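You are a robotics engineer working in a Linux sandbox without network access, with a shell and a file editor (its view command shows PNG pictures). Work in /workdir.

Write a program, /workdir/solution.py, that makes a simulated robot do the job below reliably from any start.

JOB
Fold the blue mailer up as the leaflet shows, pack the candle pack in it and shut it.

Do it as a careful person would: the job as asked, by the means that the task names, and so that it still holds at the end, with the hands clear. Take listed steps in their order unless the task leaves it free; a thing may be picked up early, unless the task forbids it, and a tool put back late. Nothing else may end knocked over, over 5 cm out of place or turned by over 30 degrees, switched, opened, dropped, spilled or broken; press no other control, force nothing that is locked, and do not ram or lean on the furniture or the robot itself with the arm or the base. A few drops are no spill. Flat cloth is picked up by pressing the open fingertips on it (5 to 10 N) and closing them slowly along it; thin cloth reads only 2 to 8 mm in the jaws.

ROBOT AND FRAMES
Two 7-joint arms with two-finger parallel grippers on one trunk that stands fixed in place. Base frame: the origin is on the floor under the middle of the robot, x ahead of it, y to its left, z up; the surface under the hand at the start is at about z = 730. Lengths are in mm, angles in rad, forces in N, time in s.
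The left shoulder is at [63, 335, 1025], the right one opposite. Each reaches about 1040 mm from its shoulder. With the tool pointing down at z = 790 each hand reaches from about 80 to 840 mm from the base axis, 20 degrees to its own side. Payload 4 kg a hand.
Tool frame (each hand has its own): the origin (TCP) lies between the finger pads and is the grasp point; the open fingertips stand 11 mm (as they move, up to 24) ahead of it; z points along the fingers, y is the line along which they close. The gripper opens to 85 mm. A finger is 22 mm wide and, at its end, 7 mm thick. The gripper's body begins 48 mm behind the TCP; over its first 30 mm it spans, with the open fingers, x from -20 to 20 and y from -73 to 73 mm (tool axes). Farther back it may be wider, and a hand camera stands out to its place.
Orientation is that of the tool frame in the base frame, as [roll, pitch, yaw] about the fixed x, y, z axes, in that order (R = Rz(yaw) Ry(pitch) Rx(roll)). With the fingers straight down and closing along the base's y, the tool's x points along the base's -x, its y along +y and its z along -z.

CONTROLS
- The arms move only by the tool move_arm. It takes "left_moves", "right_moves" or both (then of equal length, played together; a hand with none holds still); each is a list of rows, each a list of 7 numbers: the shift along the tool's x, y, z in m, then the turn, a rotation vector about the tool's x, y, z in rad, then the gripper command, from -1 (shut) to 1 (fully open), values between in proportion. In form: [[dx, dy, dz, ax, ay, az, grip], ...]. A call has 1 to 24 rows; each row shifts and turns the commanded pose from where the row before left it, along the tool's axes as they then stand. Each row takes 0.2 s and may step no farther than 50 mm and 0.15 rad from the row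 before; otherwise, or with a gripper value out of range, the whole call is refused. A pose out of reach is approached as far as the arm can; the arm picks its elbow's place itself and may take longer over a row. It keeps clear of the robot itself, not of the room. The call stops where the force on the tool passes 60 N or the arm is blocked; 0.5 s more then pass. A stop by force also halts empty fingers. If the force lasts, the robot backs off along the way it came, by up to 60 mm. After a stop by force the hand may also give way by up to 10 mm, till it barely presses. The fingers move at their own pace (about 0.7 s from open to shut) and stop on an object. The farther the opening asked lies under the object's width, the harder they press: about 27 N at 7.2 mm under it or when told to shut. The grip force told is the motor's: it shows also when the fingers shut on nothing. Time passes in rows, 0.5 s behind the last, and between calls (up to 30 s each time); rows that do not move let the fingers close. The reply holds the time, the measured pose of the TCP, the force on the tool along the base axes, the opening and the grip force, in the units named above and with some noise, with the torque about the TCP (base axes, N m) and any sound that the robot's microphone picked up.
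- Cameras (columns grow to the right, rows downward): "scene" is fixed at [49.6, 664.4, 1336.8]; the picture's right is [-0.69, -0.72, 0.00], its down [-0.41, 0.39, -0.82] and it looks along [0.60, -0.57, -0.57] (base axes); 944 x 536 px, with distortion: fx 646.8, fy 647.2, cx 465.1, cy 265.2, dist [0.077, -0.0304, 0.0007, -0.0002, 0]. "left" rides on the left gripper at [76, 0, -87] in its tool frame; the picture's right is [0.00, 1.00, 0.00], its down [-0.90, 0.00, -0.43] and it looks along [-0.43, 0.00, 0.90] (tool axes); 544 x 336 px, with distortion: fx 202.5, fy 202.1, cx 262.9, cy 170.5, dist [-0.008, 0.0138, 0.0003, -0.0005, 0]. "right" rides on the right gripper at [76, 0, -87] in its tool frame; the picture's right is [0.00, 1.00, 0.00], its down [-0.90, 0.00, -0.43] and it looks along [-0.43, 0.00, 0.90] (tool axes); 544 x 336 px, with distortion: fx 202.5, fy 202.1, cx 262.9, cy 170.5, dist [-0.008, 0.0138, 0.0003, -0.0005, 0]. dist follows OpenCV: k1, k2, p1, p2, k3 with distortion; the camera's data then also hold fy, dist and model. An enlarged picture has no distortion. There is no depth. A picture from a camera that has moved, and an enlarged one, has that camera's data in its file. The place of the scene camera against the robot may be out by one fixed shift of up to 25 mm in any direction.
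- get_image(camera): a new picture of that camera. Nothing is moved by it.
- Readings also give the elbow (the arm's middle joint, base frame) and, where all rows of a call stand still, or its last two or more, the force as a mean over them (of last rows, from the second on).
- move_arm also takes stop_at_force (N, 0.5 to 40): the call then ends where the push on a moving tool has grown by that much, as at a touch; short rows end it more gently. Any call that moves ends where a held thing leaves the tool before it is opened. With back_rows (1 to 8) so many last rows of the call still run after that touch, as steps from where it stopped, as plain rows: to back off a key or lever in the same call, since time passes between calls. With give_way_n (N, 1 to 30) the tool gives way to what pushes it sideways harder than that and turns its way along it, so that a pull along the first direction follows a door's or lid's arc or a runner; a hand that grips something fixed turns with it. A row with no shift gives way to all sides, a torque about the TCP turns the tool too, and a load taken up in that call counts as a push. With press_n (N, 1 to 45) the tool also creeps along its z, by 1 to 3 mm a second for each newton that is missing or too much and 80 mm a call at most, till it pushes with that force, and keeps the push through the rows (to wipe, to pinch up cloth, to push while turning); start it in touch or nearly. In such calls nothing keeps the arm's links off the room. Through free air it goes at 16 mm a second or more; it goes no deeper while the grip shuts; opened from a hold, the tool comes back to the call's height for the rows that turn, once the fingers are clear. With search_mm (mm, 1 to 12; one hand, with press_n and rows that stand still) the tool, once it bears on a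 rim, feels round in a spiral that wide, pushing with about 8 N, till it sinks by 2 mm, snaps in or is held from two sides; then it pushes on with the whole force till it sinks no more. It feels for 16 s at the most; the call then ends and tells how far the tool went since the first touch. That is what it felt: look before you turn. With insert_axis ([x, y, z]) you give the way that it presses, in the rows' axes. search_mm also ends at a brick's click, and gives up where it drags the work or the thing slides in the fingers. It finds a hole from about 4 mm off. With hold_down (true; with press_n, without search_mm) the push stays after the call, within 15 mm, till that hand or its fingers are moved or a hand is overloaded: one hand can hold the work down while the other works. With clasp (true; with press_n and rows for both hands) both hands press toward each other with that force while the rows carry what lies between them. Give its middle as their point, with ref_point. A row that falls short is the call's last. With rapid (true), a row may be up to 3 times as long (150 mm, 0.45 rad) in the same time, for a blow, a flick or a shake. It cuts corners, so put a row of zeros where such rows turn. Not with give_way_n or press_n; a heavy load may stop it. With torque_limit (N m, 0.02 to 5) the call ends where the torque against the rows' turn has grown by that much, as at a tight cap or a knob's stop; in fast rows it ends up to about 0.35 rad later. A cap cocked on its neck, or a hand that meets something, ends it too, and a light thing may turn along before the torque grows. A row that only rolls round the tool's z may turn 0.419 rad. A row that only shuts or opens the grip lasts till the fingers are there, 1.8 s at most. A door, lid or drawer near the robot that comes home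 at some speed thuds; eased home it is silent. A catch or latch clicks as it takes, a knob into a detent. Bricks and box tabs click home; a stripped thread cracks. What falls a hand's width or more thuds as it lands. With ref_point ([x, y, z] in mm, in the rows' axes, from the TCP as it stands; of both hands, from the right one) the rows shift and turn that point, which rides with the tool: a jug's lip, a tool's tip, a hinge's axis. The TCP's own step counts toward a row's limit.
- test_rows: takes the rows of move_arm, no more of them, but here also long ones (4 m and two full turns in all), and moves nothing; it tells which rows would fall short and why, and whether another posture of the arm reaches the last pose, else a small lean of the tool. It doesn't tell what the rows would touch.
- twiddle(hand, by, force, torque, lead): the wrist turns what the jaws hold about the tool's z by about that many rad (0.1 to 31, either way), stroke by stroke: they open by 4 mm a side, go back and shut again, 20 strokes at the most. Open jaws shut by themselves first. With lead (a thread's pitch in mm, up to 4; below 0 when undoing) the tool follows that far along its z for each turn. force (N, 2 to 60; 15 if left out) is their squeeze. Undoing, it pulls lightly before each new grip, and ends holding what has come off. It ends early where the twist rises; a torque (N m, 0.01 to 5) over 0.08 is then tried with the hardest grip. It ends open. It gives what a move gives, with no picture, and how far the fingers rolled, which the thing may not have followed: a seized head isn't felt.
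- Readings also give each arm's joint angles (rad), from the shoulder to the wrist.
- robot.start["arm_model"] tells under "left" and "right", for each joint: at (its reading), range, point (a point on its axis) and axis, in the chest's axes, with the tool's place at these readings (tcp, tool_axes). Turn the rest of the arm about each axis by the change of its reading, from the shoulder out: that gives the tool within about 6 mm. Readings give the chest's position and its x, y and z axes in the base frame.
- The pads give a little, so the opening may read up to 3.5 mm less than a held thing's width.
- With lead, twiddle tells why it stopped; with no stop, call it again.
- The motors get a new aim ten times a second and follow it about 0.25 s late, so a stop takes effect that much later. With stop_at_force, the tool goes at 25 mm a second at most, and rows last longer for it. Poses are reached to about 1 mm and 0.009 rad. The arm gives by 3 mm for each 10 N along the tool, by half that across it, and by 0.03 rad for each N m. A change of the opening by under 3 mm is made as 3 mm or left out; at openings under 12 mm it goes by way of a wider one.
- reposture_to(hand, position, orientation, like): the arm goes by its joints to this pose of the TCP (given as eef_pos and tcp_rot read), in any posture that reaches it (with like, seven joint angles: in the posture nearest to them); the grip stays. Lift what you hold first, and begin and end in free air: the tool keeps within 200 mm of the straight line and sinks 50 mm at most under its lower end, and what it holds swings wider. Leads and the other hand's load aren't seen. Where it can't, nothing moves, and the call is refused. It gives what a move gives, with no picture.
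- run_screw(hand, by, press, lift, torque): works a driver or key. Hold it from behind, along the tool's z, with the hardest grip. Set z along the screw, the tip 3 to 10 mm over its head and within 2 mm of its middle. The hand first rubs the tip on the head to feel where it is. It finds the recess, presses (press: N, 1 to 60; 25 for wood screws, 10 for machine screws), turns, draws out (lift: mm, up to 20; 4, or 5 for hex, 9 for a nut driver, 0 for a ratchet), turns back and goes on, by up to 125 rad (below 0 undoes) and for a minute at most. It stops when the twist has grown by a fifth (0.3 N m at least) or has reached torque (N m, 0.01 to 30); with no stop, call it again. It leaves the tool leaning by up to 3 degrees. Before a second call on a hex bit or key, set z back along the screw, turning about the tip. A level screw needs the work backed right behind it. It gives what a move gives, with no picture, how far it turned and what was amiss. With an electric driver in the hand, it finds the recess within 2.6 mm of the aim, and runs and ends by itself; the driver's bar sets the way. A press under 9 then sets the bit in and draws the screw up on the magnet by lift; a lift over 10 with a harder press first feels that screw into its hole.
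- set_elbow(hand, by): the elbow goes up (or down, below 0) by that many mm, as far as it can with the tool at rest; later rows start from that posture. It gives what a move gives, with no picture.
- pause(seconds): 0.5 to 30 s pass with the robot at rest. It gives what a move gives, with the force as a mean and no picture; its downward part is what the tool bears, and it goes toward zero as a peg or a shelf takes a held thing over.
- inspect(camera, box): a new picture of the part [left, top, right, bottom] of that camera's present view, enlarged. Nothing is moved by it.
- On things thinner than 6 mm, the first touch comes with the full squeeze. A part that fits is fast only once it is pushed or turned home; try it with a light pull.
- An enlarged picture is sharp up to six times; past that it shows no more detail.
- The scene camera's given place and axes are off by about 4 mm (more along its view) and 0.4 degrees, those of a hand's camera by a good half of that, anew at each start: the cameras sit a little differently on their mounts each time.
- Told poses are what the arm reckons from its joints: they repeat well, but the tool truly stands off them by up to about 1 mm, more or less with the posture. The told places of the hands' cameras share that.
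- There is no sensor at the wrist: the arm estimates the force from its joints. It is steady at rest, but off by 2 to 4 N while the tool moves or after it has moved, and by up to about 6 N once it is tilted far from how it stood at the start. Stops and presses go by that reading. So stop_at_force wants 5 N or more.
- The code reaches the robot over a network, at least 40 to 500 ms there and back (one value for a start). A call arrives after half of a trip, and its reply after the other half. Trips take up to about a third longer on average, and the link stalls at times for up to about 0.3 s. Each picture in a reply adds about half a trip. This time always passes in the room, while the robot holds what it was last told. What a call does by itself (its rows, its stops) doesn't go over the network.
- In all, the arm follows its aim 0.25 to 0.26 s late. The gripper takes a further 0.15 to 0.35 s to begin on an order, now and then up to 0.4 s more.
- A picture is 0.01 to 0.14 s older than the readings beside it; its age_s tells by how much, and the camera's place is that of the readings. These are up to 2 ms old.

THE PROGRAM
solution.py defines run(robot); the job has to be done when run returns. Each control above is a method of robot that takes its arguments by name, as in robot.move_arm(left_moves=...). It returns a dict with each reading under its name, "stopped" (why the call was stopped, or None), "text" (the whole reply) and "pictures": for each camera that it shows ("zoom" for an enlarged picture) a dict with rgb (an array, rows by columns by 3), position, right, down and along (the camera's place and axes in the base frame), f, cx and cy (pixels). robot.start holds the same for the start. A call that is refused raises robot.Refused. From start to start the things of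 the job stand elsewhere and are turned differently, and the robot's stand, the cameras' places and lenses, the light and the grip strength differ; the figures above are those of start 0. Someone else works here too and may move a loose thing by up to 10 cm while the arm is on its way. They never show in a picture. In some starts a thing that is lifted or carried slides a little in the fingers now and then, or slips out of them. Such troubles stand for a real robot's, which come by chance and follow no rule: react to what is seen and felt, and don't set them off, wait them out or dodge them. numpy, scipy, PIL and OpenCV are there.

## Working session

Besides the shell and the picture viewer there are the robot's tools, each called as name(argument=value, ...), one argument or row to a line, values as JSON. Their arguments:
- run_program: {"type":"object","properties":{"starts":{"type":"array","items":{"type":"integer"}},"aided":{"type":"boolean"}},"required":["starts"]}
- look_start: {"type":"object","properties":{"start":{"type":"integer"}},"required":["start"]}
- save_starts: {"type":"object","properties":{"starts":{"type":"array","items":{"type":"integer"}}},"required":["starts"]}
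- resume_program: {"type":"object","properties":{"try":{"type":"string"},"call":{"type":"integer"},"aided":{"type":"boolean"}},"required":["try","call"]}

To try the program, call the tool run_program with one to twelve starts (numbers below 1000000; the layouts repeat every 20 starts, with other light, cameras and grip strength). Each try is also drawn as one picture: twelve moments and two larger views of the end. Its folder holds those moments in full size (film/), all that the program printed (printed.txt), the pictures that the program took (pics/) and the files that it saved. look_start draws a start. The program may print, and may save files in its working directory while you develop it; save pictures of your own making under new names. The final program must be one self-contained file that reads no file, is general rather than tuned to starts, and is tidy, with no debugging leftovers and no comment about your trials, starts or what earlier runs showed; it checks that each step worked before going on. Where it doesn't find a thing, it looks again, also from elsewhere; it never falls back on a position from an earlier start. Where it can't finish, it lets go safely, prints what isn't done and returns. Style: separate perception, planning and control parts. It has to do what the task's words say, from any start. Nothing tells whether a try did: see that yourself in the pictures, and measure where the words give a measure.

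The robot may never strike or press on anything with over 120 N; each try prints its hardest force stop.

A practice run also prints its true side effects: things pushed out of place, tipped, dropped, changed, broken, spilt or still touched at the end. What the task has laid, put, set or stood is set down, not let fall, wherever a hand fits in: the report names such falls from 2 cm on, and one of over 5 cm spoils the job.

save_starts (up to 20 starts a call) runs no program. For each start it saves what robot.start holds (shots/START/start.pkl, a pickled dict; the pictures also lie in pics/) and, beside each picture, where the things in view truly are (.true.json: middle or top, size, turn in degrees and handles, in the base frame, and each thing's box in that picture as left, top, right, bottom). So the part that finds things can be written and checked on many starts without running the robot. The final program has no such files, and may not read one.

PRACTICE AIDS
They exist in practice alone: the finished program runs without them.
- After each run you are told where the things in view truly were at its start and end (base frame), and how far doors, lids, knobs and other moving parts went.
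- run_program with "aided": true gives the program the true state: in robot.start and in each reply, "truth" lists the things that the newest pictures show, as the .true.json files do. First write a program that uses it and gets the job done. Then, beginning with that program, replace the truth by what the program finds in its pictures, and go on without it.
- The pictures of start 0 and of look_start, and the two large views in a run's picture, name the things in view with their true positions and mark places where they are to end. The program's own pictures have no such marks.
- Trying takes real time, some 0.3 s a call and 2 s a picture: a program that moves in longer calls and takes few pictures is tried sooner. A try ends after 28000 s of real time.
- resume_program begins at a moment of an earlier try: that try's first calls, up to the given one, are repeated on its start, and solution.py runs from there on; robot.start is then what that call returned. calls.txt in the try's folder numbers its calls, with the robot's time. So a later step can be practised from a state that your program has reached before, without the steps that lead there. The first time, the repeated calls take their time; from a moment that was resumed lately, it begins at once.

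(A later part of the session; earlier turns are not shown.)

```bash
cd /workdir && ls && ls src dev runs | head -100
```

```text
dev
pics
runs
shots
solution.py
src
start0
dev:
dbg.py
e1.py
e2.py
e3.py
e4.py
e5.py
e6.py
e7.py
kin.py
last.sh
layouts.pkl
lib.py
m1.py
m2.py
m3.py
mk.sh
model.py
off.py
ov.py
place.py
reach.py
sheet.py

runs:
002_start0
003_start11
004_start4
005_start4
006_start15
006_start4
006_start5
008_start124
008_start24
008_start4
008_start44
008_start64
008_start84
009_start4
009_start44
009_start84
010_start4
010_start44
010_start84
011_start4
011_start44
011_start84
012_start44
013_start44
014_start44
015_start44
016_start44
016_start84
017_start4
018_start4
019_start4
020_start4
021_start4
022_start4
023_start4
024_start4
025_start4
026_start4
027_start4
028_start4
029_start4
030_start4
031_start4
032_start4
033_start4
034_start4
035_start4
036_start4
037_start4
038_start4

src:
a_geometry.py
c_control.py
```

```bash
cd /workdir && cat src/a_geometry.py src/c_control.py dev/dbg.py dev/mk.sh dev/last.sh
```

```text
"""Folds the blue mailer, packs the candle pack in it and shuts the lid.

Mailer frame: origin under the middle of the base, X to the right, Y toward the lid, Z up; mm and degrees.
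A hand's waypoints use u, the distance along X toward that hand's own side, so one path serves both hands.
"""
from collections import namedtuple

import cv2
import numpy as np
from scipy.spatial.transform import Rotation

# ================================================================ geometry

TABLE = 730.0
X, Y, Z = np.eye(3)
HANDS = ('left', 'right')
SIGN = {'left': -1, 'right': 1}
OTHER = {'left': 'right', 'right': 'left'}
OPEN = 85.0


def vec(*a):
    return np.array(a, float)


def cos_sin(deg):
    return np.cos(np.radians(deg)), np.sin(np.radians(deg))


def rot(axis, deg):
    return Rotation.from_rotvec(np.radians(deg) * np.asarray(axis, float)).as_matrix()


def wrap(deg):
    return (deg + 180) % 360 - 180


def tool_axes(turn):
    """Axes of a tool given as (azimuth of its camera side, lean of its wrist along x, along y)."""
    lean = Rotation.from_rotvec(np.radians([-turn[2], turn[1], 0])).as_matrix()
    return lean @ rot(Z, turn[0] - 180) @ np.diag([-1.0, 1, -1])


def tool_turn(axes, near):
    """Inverse of tool_axes, with the azimuth closest to near."""
    normal = np.cross(-Z, axes[:, 2])
    size = np.linalg.norm(normal)
    lean = normal / max(size, 1e-9) * np.arctan2(size, -axes[2, 2])
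    x = Rotation.from_rotvec(-lean).apply(axes[:, 0])
    azimuth = np.degrees(np.arctan2(x[1], x[0]))
    return vec(near + wrap(azimuth - near), np.degrees(lean[1]), -np.degrees(lean[0]))


def tip_ahead(opening):
    """How far the fingertips stand ahead of the TCP."""
    return np.sqrt(57.5 ** 2 - (opening / 2 - 5.7) ** 2) - 33


Pose = namedtuple('Pose', 'tip turn opening')
Way = namedtuple('Way', 'u y z azimuth lean toward opening', defaults=(0, 0, 0))


class Frame(namedtuple('Frame', 'x y yaw')):
    """A place on the table."""

    def world(self, points):
        return np.asarray(points, float) @ rot(Z, self.yaw).T + vec(self.x, self.y, TABLE)

    def local(self, points):
        return (np.asarray(points, float) - vec(self.x, self.y, TABLE)) @ rot(Z, self.yaw)

    def pose(self, hand, way):
        azimuth, toward = way.azimuth, way.toward
        if hand == 'left':
            azimuth, toward = 180 - azimuth, 180 - toward
        c, s = cos_sin(toward + self.yaw)
        return Pose(self.world((SIGN[hand] * way.u, way.y, way.z)),
                    vec(azimuth + self.yaw, way.lean * c, way.lean * s), way.opening)


# ================================================================ control

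class Failed(Exception):
    """A step could not be brought to its end."""


class Arms:
    """Turns fingertip waypoints into rows for move_arm and keeps track of the commanded poses."""

    def __init__(self, robot):
        self.robot = robot
        self.reading = robot.start
        self.aim = {}
        for hand in HANDS:
            q7 = np.degrees(self.reading[hand + '_joint angles'][6])
            opening = self.reading[hand + '_opening']
            self.adopt(hand, SIGN[hand] * (q7 + 28), 0.0 if opening < 2 else min(opening, OPEN))

    def adopt(self, hand, azimuth, opening):
        """Takes the measured pose as the commanded one."""
        axes = Rotation.from_euler('xyz', self.reading[hand + '_tcp_rot']).as_matrix()
        tip = np.array(self.reading[hand + '_eef_pos']) + axes[:, 2] * tip_ahead(opening)
        self.aim[hand] = Pose(tip, tool_turn(axes, azimuth), opening)

    def tip(self, hand):
        axes = Rotation.from_euler('xyz', self.reading[hand + '_tcp_rot']).as_matrix()
        return np.array(self.reading[hand + '_eef_pos']) + axes[:, 2] * tip_ahead(self.aim[hand].opening)

    def force(self, hand):
        return np.array(self.reading[hand + '_ft_force'])

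    def opening(self, hand):
        return self.reading[hand + '_opening']

    @staticmethod
    def between(a, b, part):
        return Pose(*(p + (q - p) * part for p, q in zip(a, b)))

    @staticmethod
    def row(a, b):
        axes_a, axes_b = tool_axes(a.turn), tool_axes(b.turn)
        shift = b.tip - axes_b[:, 2] * tip_ahead(b.opening) - a.tip + axes_a[:, 2] * tip_ahead(a.opening)
        turn = Rotation.from_matrix(axes_a.T @ axes_b).as_rotvec()
        return [*map(float, axes_a.T @ shift / 1000), *map(float, turn), float(b.opening / OPEN * 2 - 1)]

    def row_count(self, a, b, step, roll):
        sixths = np.array([self.row(self.between(a, b, k / 6), self.between(a, b, (k + 1) / 6)) for k in range(6)])
        shift = 6000 * np.linalg.norm(sixths[:, :3], axis=1).max()
        turn = 6 * np.linalg.norm(sixths[:, 3:6], axis=1).max()
        return int(np.ceil(max(shift / step, turn / (0.4 if roll else 0.14), abs(b.opening - a.opening) / 30, 1) - 1e-6))

    def move(self, paths, step=45, roll=False, **options):
        """Plays the hands' lists of poses together, waypoint by waypoint; False if the arms were stopped."""
        tracks = {hand: [self.aim[hand]] for hand in paths}
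        for k in range(max(map(len, paths.values()))):
            goals = {hand: path[min(k, len(path) - 1)] for hand, path in paths.items()}
            count = max(self.row_count(tracks[hand][-1], goals[hand], step, roll) for hand in paths)
            for hand, track in tracks.items():
                track += [self.between(track[-1], goals[hand], (i + 1) / count) for i in range(count)]
        for first in range(0, len(track) - 1, 24):
            rows = {}
            for hand, track in tracks.items():
                part = track[first:first + 25]
                rows[hand + '_moves'] = [self.row(a, b) for a, b in zip(part, part[1:])]
            self.reading = self.robot.move_arm(**rows, **options)
            for hand, track in tracks.items():
                self.aim[hand] = track[first:first + 25][-1]
            if self.reading['stopped'] or 'out of reach' in self.reading['text']:
                for hand in paths:
                    self.adopt(hand, self.aim[hand].turn[0], self.aim[hand].opening)
                return False
        return True

    def roll(self, azimuths):
        """Turns the hands about their own axes."""
        paths = {}
        for hand, azimuth in azimuths.items():
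            aim = self.aim[hand]
            paths[hand] = [aim._replace(turn=vec(azimuth, *aim.turn[1:]))]
        return self.move(paths, roll=True)

    def wait(self, seconds):
        self.reading = self.robot.pause(seconds=seconds)


# ================================================================ development only
np.set_printoptions(precision=1, suppress=True, linewidth=160)
import pickle
_LOG = open('log.txt', 'w'); _PK = open('calls.pkl', 'wb')
def log(*a):
    _LOG.write(' '.join(str(x) for x in a) + '\n'); _LOG.flush()
class Spy:
    """wraps the robot: counts calls, logs poses and truth"""
    def __init__(s, robot):
        s._r = robot; s.start = robot.start; s.Refused = robot.Refused; s.n = 0; s.T = {}; s.all = {}; s.job = None; s.tag = ''
        s.sc = robot.start['pictures'].get('scene'); s.last = robot.start; s.note(robot.start)
    def note(s, r):
        out = []
        for t in r.get('truth', []):
            s.all[t['name']] = t
            if ('mailer' in t['name'] or 'candle' in t['name']) and 'inside' not in t['name']:
                k = ''.join(w[0] if t['name'] != 'blue mailer lid' else w for w in t['name'].replace('blue mailer ', '').split())
                if 'now' in t:
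                    v = round(t['now'])
                    if s.T.get(k, 0) != v: out.append(f'{k}={v}')
                else:
                    f = s.job.box if s.job and s.job.box else Frame(0, 0, 0)
                    w = (*t['centre'], t['yaw'], t['tilt']); v = w
                    if s.T.get(k) != v: out.append(f"{k}=({','.join(str(round(x)) for x in f.local(t['centre']))}|{wrap(t['yaw'] - f.yaw):.0f},{t['tilt']:.0f})")
                s.T[k] = v
        return '-> ' + ' '.join(sorted(out)) if out else ''
    def __getattr__(s, name):
        fn = getattr(s._r, name)
        def call(**kw):
            try: r = fn(**kw)
            except s.Refused as e: log('REFUSED', name, e); raise
            s.n += 1
            if name == 'test_rows': return r
            pickle.dump((name, kw, {k: v for k, v in r.items() if k != 'pictures'}), _PK); _PK.flush()
            s.last = r; ms = []; f = s.job.box if s.job and s.job.box else Frame(0, 0, 0); g = lambda v: ','.join('%.0f' % x for x in v)
            for h in HANDS:
                if h + '_moves' in kw or kw.get('hand') == h or name == 'pause':
                    R = Rotation.from_euler('xyz', r[h + '_tcp_rot']).as_matrix(); w = min(max(r[h + '_opening'], 0), 85)
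                    m = vec(SIGN[h], 1, 1)
                    ms.append(f"{h[0].upper()}({g(m * f.local(np.array(r[h + '_eef_pos']) + R[:, 2] * tip_ahead(w)))}) F({g(m * (np.array(r[h + '_ft_force']) @ rot(Z, f.yaw)))})" + (f' w{w:.1f}' if w > .4 else '') + ' q[' + g(np.degrees(r[h + '_joint angles'])) + ']')
            extra = [l[:230] for l in r['text'].split('\n') if not l.startswith(('time', 'left_', 'right_', 'chest', 'left joints', 'right joints'))] if name not in ('get_image', 'inspect') else []
            log(f'[{s.n}] {s.tag or (name if name != "move_arm" else "")} t={r.get("time", "")}', *ms, *extra, s.note(r)); s.tag = ''
            return r
        return call
    def snap(s, at=(0, 0, 40), size=190):
        if s.sc is None: s.sc = s.get_image(camera='scene')['pictures']['scene']
        c = s.sc; d = s.job.box.world(at) - np.array(c['position']); z = d @ c['along']
        u = c['f'] * (d @ c['right']) / z + c['cx']; v = c['f'] * (d @ c['down']) / z + c['cy']; k = c['f'] * size / z
        s.inspect(camera='scene', box=[int(max(0, u - k)), int(max(0, v - k * .6)), int(min(944, u + k)), int(min(536, v + k * .6))])
    def true_frame(s):
        M = {'back wall': (0, 56.5), 'front wall': (0, -56.5), 'left outer wall': (-95.6, 0), 'right outer wall': (95.6, 0)}
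        T = {t['name']: t for t in s.last['truth']}; flat = lambda n: abs(s.all.get('blue mailer ' + n, {}).get('now', 99)) < 2
        for n, k in (('left', -1), ('right', 1)):
            if flat(n + ' outer wall'): M.update({n + ' wall top': (k * 151, 0), n + ' inner wall': (k * 157.6, 0)})
            if flat('front wall'): M[n + ' front ear'] = (k * 92.4, -84.8)
            if flat('back wall'): M.update({n + ' back ear': (k * 92.4, 84.8), n + ' lid wing': (k * 84.6, 164.8), 'lid': (0, 111.6), 'tuck flap': (0, 221.2)})
        b = T.get('blue mailer') or s.all['blue mailer']; A = [(0, 0)]; B = [b['centre'][:2]]
        for n, p in M.items():
            if 'blue mailer ' + n in T: A.append(p); B.append(T['blue mailer ' + n]['pivot'][:2])
        A = np.array(A, float); B = np.array(B, float); a = A - A.mean(0); c = B - B.mean(0)
        th = np.degrees(np.arctan2((a[:, 0] * c[:, 1] - a[:, 1] * c[:, 0]).sum(), (a * c).sum())) if len(A) > 2 else b['yaw']
        return Frame(*(B.mean(0) - rot(Z, th)[:2, :2] @ A.mean(0)), th)
#!/bin/bash
# usage: mk.sh mechanics.py "python statements of run"
cd /workdir; cat src/a_geometry.py src/c_control.py dev/dbg.py "$1" > solution.py
printf '\n\ndef run(robot):\n    j = Job(Spy(robot))\n    %s\n' "$2" >> solution.py; python3 -c "import solution"; rm -f log.txt calls.pkl; date
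#!/bin/bash
# usage: last.sh [n runs]
i=0; rm -f /tmp/last*.jpg
for d in $(ls -d /workdir/runs/* | tail -${1:-1}); do
echo $d $(date +%T); cat $d/log.txt 2>/dev/null | sed "${Q:-s/ q\[[^]]*\]//g}" | grep -v "inspect t= $" | grep -v "${2:-ZZZZ}"; cat $d/printed.txt | tail -20
python3 - $d $i <<'P'
import sys,glob
from PIL import Image,ImageDraw
d=sys.argv[1];fs=[f for f in sorted(glob.glob(d+'/pics/*.png')) if '/000_' not in f]
if fs:
    fs=fs[-12:];c=2 if len(fs)<=4 else 3;w=1500//c;h=int(w*.6)
    im=Image.new('RGB',(c*w,h*((len(fs)+c-1)//c)))
    for i,f in enumerate(fs):
        a=Image.open(f);k=min(w/a.width,h/a.height);a=a.resize((int(a.width*k),int(a.height*k)),3)
        ImageDraw.Draw(a).text((4,4),f.split('/')[-1],fill=(255,255,0));im.paste(a,((i%c)*w,(i//c)*h))
    im.save(f'/tmp/last{sys.argv[2]}.jpg',quality=88)
P
i=$((i+1)); done
```

```bash
cd /workdir && cat dev/m3.py
```

```text
class Job:
    def __init__(s, robot):
        s.robot = robot; robot.job = s; s.box = None; s.arms = Arms(robot)
        try: s.look()
        except Exception: pass
    def look(s):
        new = s.robot.true_frame()
        log('   frame', np.array(new), '' if s.box is None else (s.box.local((new.x, new.y, 0))[:2], round(new.yaw - s.box.yaw, 1))); s.box = new
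    def go(s, tag='', step=45, **paths):
        s.robot.tag = tag
        opts = {k: paths.pop(k) for k in list(paths) if k not in HANDS}
        ok = s.arms.move({h: [w if isinstance(w, Pose) else s.box.pose(h, w) for w in (p if isinstance(p, list) else [p])] for h, p in paths.items()}, step, **opts)
        if not ok and 'stop_at_force' not in opts: log('   NOT OK')
        return ok
    def do(s, hand, tag, path, step=45, **opts): return s.go(tag, step, **{hand: path}, **opts)
    def roll(s, **az):
        s.robot.tag = 'roll'; s.arms.roll({h: s.box.pose(h, Way(0, 0, 0, a)).turn[0] for h, a in az.items()})
    def snap(s, *a, **k): s.robot.snap(*a, **k)
    def posture(s, hand, way):
        p = s.box.pose(hand, way); R = tool_axes(p.turn); s.robot.tag = 'posture'
        like = [0.0, .6, -.45, 1.7, .4, 1.0, float(np.radians(SIGN[hand] * (p.turn[0] if hand == 'right' else p.turn[0]) - 50))]
        s.arms.reading = s.robot.reposture_to(hand=hand, position=list(map(float, p.tip - R[:, 2] * tip_ahead(s.arms.aim[hand].opening))), orientation=list(map(float, Rotation.from_matrix(R).as_euler('xyz'))), like=like)
        s.arms.adopt(hand, p.turn[0], s.arms.aim[hand].opening)

def aligned(tip, back, camera, opening, near):
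    t = tool_turn(np.column_stack([camera, np.cross(camera, back), -back]), near)
    return Way(*tip, t[0], np.hypot(t[1], t[2]), np.degrees(np.arctan2(t[2], t[1])), opening)
def axes_of(way):
    c, s = cos_sin(way.toward); return tool_axes((way.azimuth, way.lean * c, way.lean * s))
def drawn_back(way, by):
    return Way(*(vec(*way[:3]) - by * axes_of(way)[:, 2]), *way[3:])
def jaw(point, out, azimuth, lean, tilt, opening):
    camera = vec(*cos_sin(azimuth), 0); (cl, sl), (ct, st) = cos_sin(lean), cos_sin(tilt)
    across, up = out * cl - Z * sl, out * sl + Z * cl
    return aligned(vec(*point) - across * opening / 2 + up * 11 * abs(st), up * ct + camera * st, camera * ct - up * st, opening, azimuth)
def finger_on(point, normal, azimuth, lean, toward):
    way = Way(0, 0, 0, azimuth, lean, toward); a = np.abs(normal @ axes_of(way))
    return Way(*(point + normal * (11 * a[0] + 7.5 * a[1])), *way[3:])
def arc(hinge, length, steps): return [(hinge + length * cos_sin(a)[0] - bite, max(length * cos_sin(a)[1] - under, 0)) for a, bite, under in steps]
def first_lift(hinge, length, bite, top=35):
    edge = hinge + length
    return [(edge + 7, 14), (edge + 5, 1), (edge + 3, -1.5), (edge - bite, -1.5)], arc(hinge, length, [(a, bite + 2.5, .6) for a in np.linspace(0, top, 5)[1:]]) + arc(hinge, length, [(top - 5, 0, 0)]) + [(edge + 4, length * cos_sin(top - 12)[1]), (edge + 4, 1)]
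def second_lift(hinge, length):
    return arc(hinge, length, ((12, 3.5, 10), (25, 3.5, 11), (40, 3.5, 11), (55, 2, 11), (70, 0, 13))) + [(hinge + 4, length - 16)]
def on_ear(wall, ear, opening=0, off=0, g=37):
    c, s = cos_sin(g); R = rot(X, wall) @ rot(-Y, ear)
    return aligned(vec(92.4, 56.5, 1.5) + R @ vec(21, 24, off), R @ vec(c, s, 0), R @ vec(-s, c, 0), opening, 90 + wall)
PARK = Way(200, -40, 150, 180, 25, 0)

def back_wall(j, goal):
    j.posture('left', Way(150, 60, 170, 120, 0, 0, OPEN)); j.posture('right', Way(150, 0, 170, 180, 20, 0, OPEN))
    down, up = first_lift(92.4, 53.1, 4); pad = lambda u, z: jaw((u, 80, z), X, 90, 3, 0, OPEN)
    j.go('over', left=pad(155, 50), right=Way(30, 25, 40, 180, 38, -40))
    j.go('hold', 15, right=Way(30, 25, -5, 180, 38, -40)); j.look()
    j.go('edge', 20, left=[pad(*p) for p in down])
    j.go('lift', 8, left=[pad(*p) for p in up]); j.go('lift2', 8, left=[pad(*p) for p in second_lift(92.4, 53.1)]); j.look()
    j.go('erect', 15, left=on_ear(0, 90, OPEN, 40))
    j.go('pinch', 15, left=[on_ear(0, 90)] * 3)
    j.go('unhold', right=[Way(35, 20, 25, 180, 38, -40), PARK])
    start = j.box; n = 4
    ear = lambda a: np.interp(a, (0, 90, 130, 150), (90, 20, -12, -29))
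    j.go('half', left=[on_ear(a, ear(a)) for a in range(8, 49, 8)])
    j.go('carry', 20, left=[Frame(*(np.array(start) + (np.array(goal) - start) * k / n)).pose('left', on_ear(48, ear(48))) for k in range(1, n + 1)])
    j.box = goal
    j.go('over', left=[on_ear(a, ear(a)) for a in range(56, 137, 8)])
    j.go('over', left=[on_ear(a, ear(a)) for a in (143, 150, 152)])
    j.arms.wait(30)
    j.go('back', left=[on_ear(a, e) for a, e in ((143, -22), (130, -12), (115, 0), (100, 8), (92, 10))])
    w = on_ear(92, 10, 30); j.go('open', left=[w] * 3)
    j.go('away', left=[drawn_back(w, 70), PARK]); j.look(); j.snap()

def front_grip(opening, z=34): return jaw((58, -56.5 - opening / 2, z), -Y, 180, 0, -28, opening)
def on_front(a, tilt=-25):
    c, s = cos_sin(a); return jaw((52, -56.5 - 42 * c - 1.5 * s, 1.5 + 42 * s - 1.5 * c), -Y, 180, 0, tilt, 30)
def front_wall(j, fresh=True):
    hold = Way(15, 18, 16, 270, 37, -7)
    down, up = first_lift(56.5, 54.5, 6); pad = lambda y, z, tilt=0: jaw((48, -y, z), -Y, 180, 3, tilt, OPEN)
    if fresh:
        j.roll(right=270)
        j.go('over', left=pad(122, 70), right=[drawn_back(hold, 100), hold])
        j.go('hold', 12, right=hold._replace(u=18, y=13, z=-13))
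    else: j.arms.aim['right'] = j.box.pose('right', Way(15, 18, -13, 270, 37, -7))
    bear(j, 'right', (0, 5, 42)); j.look()
    j.go('edge', 20, left=[pad(*p) for p in down])
    j.go('lift', 8, left=[pad(*p) for p in up]); j.go('lift2', 8, left=[pad(*p, t) for p, t in zip(second_lift(56.5, 54.5), (0, 0, 0, 0, -6, -12))]); j.look()
    assert j.robot.T['fw'] > 50
    j.go('narrow', left=[on_front(85)] * 3)
    j.go('fold', 12, left=[on_front(a) for a in range(100, 161, 10)]); j.arms.wait(15)
    j.go('relax', 15, left=[on_front(a) for a in range(150, 79, -10)])
    j.go('place', left=front_grip(30)); j.go('pinch', left=[front_grip(0)] * 3); j.look()
    j.go('unhold', right=[hold, drawn_back(hold, 100), PARK._replace(azimuth=270)]); j.roll(right=180); j.snap()

def on_ear_face(side, wall, e, lean, toward):
    R = rot(X, wall) @ rot(-Y, e); m = vec(1, side, 1)
    return finger_on(m * (vec(92.4, 56.5, 1.5) + R @ vec(38, 22, -1.5)), m * (R @ -Z), 180, lean, toward)
def back_ear(e):
    E = (-35, -15, 5, 25, 45, 70, 90, 115, 145)
    return on_ear_face(1, 84, e, np.interp(e, E, (45, 45, 45, 43, 42, 40, 36, 30, 30)), np.interp(e, E, (30, 25, 5, -20, -30, -40, -48, -60, -70)))
def front_ear(e): return on_ear_face(-1, 90, e, 18, np.interp(e, (-20, 90, 145), (-35, 0, 25)))
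def ears(j, hand, tops=(155, 150)):
    for name, f, top in (('back', back_ear, tops[0]), ('front', front_ear, tops[1])):
        first = f(-35)
        j.do(hand, name + ' ear to', [drawn_back(first, 75), first])
        arc = list(np.linspace(-20, top, 12))
        j.do(hand, 'fold', [f(e) for e in arc], 15)
        j.do(hand, 'relax', [f(e) for e in np.linspace(top, 70, 6)[1:]] + [drawn_back(f(70), 80)], 20)
    j.snap(); assert j.robot.all[f'blue mailer {hand} front ear']['now'] > 50
def hand_over(j, taker):
    giver = OTHER[taker]
    j.do(taker, 'take', [drawn_back(front_grip(30), 60), front_grip(30)] + [front_grip(0)] * 3, 30)
    j.do(giver, 'give', [front_grip(30)] * 3 + [drawn_back(front_grip(30), 60), PARK], 30); j.look()

def straddle(u, z, lean, opening, tilt=8): return jaw((u, 0, z), X, 270, lean, tilt, opening)
def inner_point(outer, total, r):
    return vec(95.6, 1.5) + 55.4 * vec(*cos_sin(outer)) + 6.6 * vec(*cos_sin(outer + 8)) + r * vec(*cos_sin(total)) + 1.5 * vec(*cos_sin(total - 90))
def by_outer(outer, total, lean): return straddle(*inner_point(outer, total, 40), lean, 40)
def by_inner(outer, total, lean, r=30):
    c, s = cos_sin(lean); return straddle(*(inner_point(outer, total, r) + 43 * vec(c, -s)), lean, 40)
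def on_inner(outer, total, opening=0):
    u, z = vec(95.6, 1.5) + 55.4 * vec(*cos_sin(outer)) + 6.6 * vec(*cos_sin((outer + total) / 2)) + 34 * vec(*cos_sin(total))
    c, s = cos_sin(90 - total); return straddle(u + c * opening / 2, z - s * opening / 2, 90 - total, opening)
def turned(way, pivot, R):
    axes = R @ axes_of(way)
    return aligned(pivot + R @ (vec(*way[:3]) - pivot), -axes[:, 2], axes[:, 0], way.opening, way.azimuth)
def under_side(a, bite=.5):
    lean = min(30, 90 - a); c, s = cos_sin(lean)
    return straddle(*(vec(95.6, 1.5) + (116 - bite) * vec(*cos_sin(a)) + 1.5 * vec(*cos_sin(a - 90)) - 17 * vec(s, c)), lean, 40)
def side_lift(j, hand):
    holder = OTHER[hand]
    j.do(hand, 'to', [straddle(235, 130, 0, 40)._replace(azimuth=180)]); j.roll(**{hand: 270})
    for attempt in range(4):
        j.go('tip', **{hand: straddle(225, 45, 30, 40), holder: turned(front_grip(0, 36), vec(95.6, 0, 0), rot(Y, 5))})
        j.do(hand, 'under', [straddle(218, 12, 30, 40), straddle(199, 10, 30, 40)], 20)
        j.do(holder, 'lower', [front_grip(0), front_grip(0, 25)], 10)
        j.do(hand, 'raise', [under_side(18), on_inner(15, 60, 40)], 15)
        j.do(hand, 'pinch', [on_inner(15, 60)] * 3)
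        if j.arms.opening(hand) > 1.5: break
        j.do(holder, 'regrip', [front_grip(0)] + [front_grip(24)] * 3); j.look(); j.do(holder, 'regrip', [front_grip(24)] + [front_grip(0)] * 3)
    j.do(hand, 'pull', [on_inner(*p) for p in ((25, 60), (35, 62))], 15)
    j.do(hand, 'pull', [on_inner(*p) for p in ((50, 70), (70, 85), (88, 103))], 15)
    j.do(hand, 'open', [by_outer(88, 103, 0)] * 2)
    j.do(hand, 'crease', [by_outer(91, t, 0) for t in (110, 130, 150)], 12)
    j.do(hand, 'crease', [by_outer(91, t, 0) for t in (170, 190, 210)], 12); j.snap()
    j.do(hand, 'relax', [by_outer(*s) for s in ((88, 185, 0), (78, 160, 0), (65, 135, 5), (52, 112, 15), (38, 88, 30))], 15)
def side_roll(j, hand):
    j.do(hand, 'behind', [by_inner(44, 60, 42, 40)]); j.do(hand, 'behind', [by_inner(44, 90, 42, 27)], 20)
    j.do(hand, 'push', [by_inner(50, 112, 42, 27), by_inner(58, 128, 42, 28)], 12)
    j.do(hand, 'push', [by_inner(70, 152, 40)], 12)
    j.do(hand, 'push', [by_inner(80, 170, 32), by_inner(88, 185, 22)], 12)
    j.do(hand, 'sweep', [straddle(97.8, 38, 10, 40), straddle(97.8, 24, 0, 40), straddle(97.8, 8, 0, 40)], 8)
    j.do(hand, 'close', [straddle(97.3, 8, 0, 28)] * 2)
    j.do(hand, 'close', [straddle(92.3, 8, 0, 0)] * 4)
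    j.do(hand, 'open', [straddle(92.3, 8, 0, 0)] + [straddle(106, 8, 0, 28)] * 3)
    j.do(hand, 'up', [straddle(106, 72, 0, 28), straddle(86, 72, 0, 0, 0), straddle(86, 64, 0, 0, 0)])
    j.do(hand, 'seat', [straddle(86, 44, 0, 0, 0)], 4)
    j.do(hand, 'leave', [straddle(86, 100, 0, 0), PARK._replace(azimuth=270)]); j.snap((-85, 0, 20), 90)
def bear(j, hand, goal, rounds=3):
    """moves the aim until the hand feels the force goal (u, Y, Z)"""
    goal = rot(Z, j.box.yaw) @ (vec(*goal) * vec(SIGN[hand], 1, 1))
    for _ in range(rounds):
        miss = j.arms.force(hand) - goal
        if np.linalg.norm(miss) < 4: break
        aim = j.arms.aim[hand]; j.do(hand, 'bear', aim._replace(tip=aim.tip + miss * vec(.45, .5, .6)), 6)

def erect(j, hand):
    at = lambda y, z: Way(45, y, z, 270, 0, 0, 40)
    j.do(hand, 'behind lid', [at(0, 235)._replace(u=120), at(170, 235), at(170, 185)])
    j.do(hand, 'erect', [at(35, 188)], 25)
    j.do(hand, 'ease', [at(110, 188)], 12)
    j.do(hand, 'up', [at(110, 240), at(0, 240)._replace(u=180)])
def side(j, hand, first):
    j.do(OTHER[hand], 'press', front_grip(0, 25), 8)
    side_lift(j, hand)
    j.do(hand, 'out', [by_outer(38, 88, 30)._replace(z=125), straddle(200, 125, 30, 40)])
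    if first: erect(j, hand)
    side_roll(j, hand)
    j.roll(**{hand: 180})
    j.do(OTHER[hand], 'ease', front_grip(0, 31), 8); j.look(); assert j.robot.T[hand[0] + 'iw'] > 70

LID = vec(0, 57.5, 56.6)
def lid_axes(lid): return rot(X, 90 + lid)
def on_wing(lid, wing, opening=0, r=36, s=72, g=8):
    R = lid_axes(lid) @ rot(-Y, wing); c, sn = cos_sin(g)
    return aligned(LID + lid_axes(lid) @ vec(84.6, 0, 0) + R @ vec(r, s, 0), R @ vec(sn, c, 0), R @ vec(-c, sn, 0), opening, 180 - wing)
def on_flap(lid, flap, opening=0, u=30, r=24, g=15):
    R = lid_axes(lid + flap); c, sn = cos_sin(g)
    return aligned(LID + lid_axes(lid) @ vec(u, 109.6, 0) + R @ vec(0, r, 0), R @ vec(sn, c, 0), R @ vec(-c, sn, 0), opening, 180)
def on_lid(lid, s=70, u=25, into=0):
    R = lid_axes(lid); return finger_on(LID + R @ vec(u, s, into - 1.5), R @ -Z, 90, 22, 20)
def at_flap(lid, flap, r=40, u=15):
    R = lid_axes(lid + flap); return finger_on(LID + lid_axes(lid) @ vec(u, 109.6, 0) + R @ vec(0, r, -1.5), R @ -Z, 90, 30, -35)
def in_box(y, z, w=52): return Way(0, y, z, 180, 7, -90, w)

def pack(j):
    t = j.robot.all['candle pack']; f = Frame(*t['centre'][:2], j.box.yaw + (t['yaw'] - j.box.yaw + 90) % 180 - 90)
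    at = lambda z, w: f.pose('right', Way(0, 0, z, 180, 0, 0, w))
    j.go('release', left=[front_grip(24)] * 3 + [drawn_back(front_grip(24), 60), PARK], right=[at(150, 80)]); j.look()
    j.go('pick', right=[at(50, 80), at(25, 80)] + [at(14, 0)] * 4)
    j.go('lift', 25, right=[at(185, 0)])
    put = lambda y, z, w=0: in_box(y, z, w)
    j.go('carry', 30, right=[put(-35, 185)._replace(u=210), put(-35, 150), put(-8, 80)])
    j.go('down', 12, right=[put(-5, 18.5)])
    j.go('open', right=[put(-5, 24.5, 64)] * 3); j.snap()
    j.go('up', 30, right=[put(-8, 70, 64), put(-25, 130, 64), PARK]); j.snap()
def drag(j, goal):
    j.look(); w = front_grip(20, 42)
    j.do('left', 'take', [drawn_back(w, 60), w] + [front_grip(0, 42)] * 3, 30)
    j.box = goal; j.do('left', 'drag', front_grip(0, 41), 15); j.look()
def flap(j):
    j.do('left', 'press', front_grip(0, 35), 8)
    w = on_flap(0, 0, 30)
    j.do('right', 'to flap', [drawn_back(w, 70)._replace(u=150), drawn_back(w, 70), w] + [on_flap(0, 0)] * 3)
    j.do('right', 'tilt', [on_flap(-f / 10, f) for f in (15, 30, 45, 58)]); j.snap((0, 0, 100))
    j.do('right', 'tilt back', [on_flap(0, f) for f in (40, 18)])
    w = on_flap(0, 18, 30); j.do('right', 'off', [w] * 3 + [drawn_back(w, 60), Way(200, 20, 240, 180, 10, 0, 30)])
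    w = front_grip(20, 42); j.do('left', 'release', [front_grip(0, 42)] + [w] * 3 + [drawn_back(w, 60), Way(200, -20, 200, 180, 10, 0, 30)]); j.look()
def down(w, dz): return w._replace(z=w.z - dz)
def both(j, tag, path, step=45): return j.go(tag, step, left=path, right=path)
def wings(j):
    w = on_wing(0, 0, 30)
    both(j, 'to wings', [drawn_back(w, 70), w] + [on_wing(0, 0)] * 3, 30)
    both(j, 'roll', [on_wing(0, a) for a in (24, 48, 72, 96)]); j.snap((0, 0, 100))
    both(j, 'swing', [down(on_wing(a, 95), 3) for a in (10, 20, 28)])
    both(j, 'swing', [down(on_wing(a, 95), 4) for a in (36, 42, 47)])
def shut(j):
    w = on_wing(47, 92, 14); at = lambda lid, f, r=26: at_flap(lid, f, r, 25)
    off = [down(on_wing(47, 94), 1)] + [w] * 3 + [drawn_back(w, 50), Way(130, -70, 190, 90, 28, -30, 0)]
    j.do('left', 'let go', off, 30)
    j.do('left', 'to flap', [drawn_back(at(48, 15), 45), at(49, 22)], 25)
    stop = lambda y, z: Way(20, y, z, 90, 20, 25)
    j.do('right', 'let go', off, 30); j.look()
    j.do('right', 'to stop', [stop(80, 170)._replace(u=110), stop(80, 80), stop(76, 30), stop(70, 28)])
    for part in (((50, 35), (51, 50)), ((52, 65), (53, 80)), ((54, 95), (55, 110)), ((60, 110),), ((66, 110),), ((73, 108),)): j.do('left', 'fold', [at(*f) for f in part], 8)
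    j.snap((0, 0, 60), 130)
    j.do('left', 'leave', [at(73, 106)._replace(y=-90, z=100), PARK._replace(azimuth=90)], 30)
    on = lambda a, into=0: on_lid(a, 88, 10, into)
    j.do('right', 'to lid', [stop(80, 30), stop(80, 130), on(70, -30)])
    j.do('right', 'close', [on(72), on(80), on(90), on(90, 9)], 10); j.arms.wait(10)
    j.do('right', 'leave', [on(90, -30), PARK._replace(azimuth=90)], 20); j.arms.wait(10); j.snap((0, 0, 40), 130)
```

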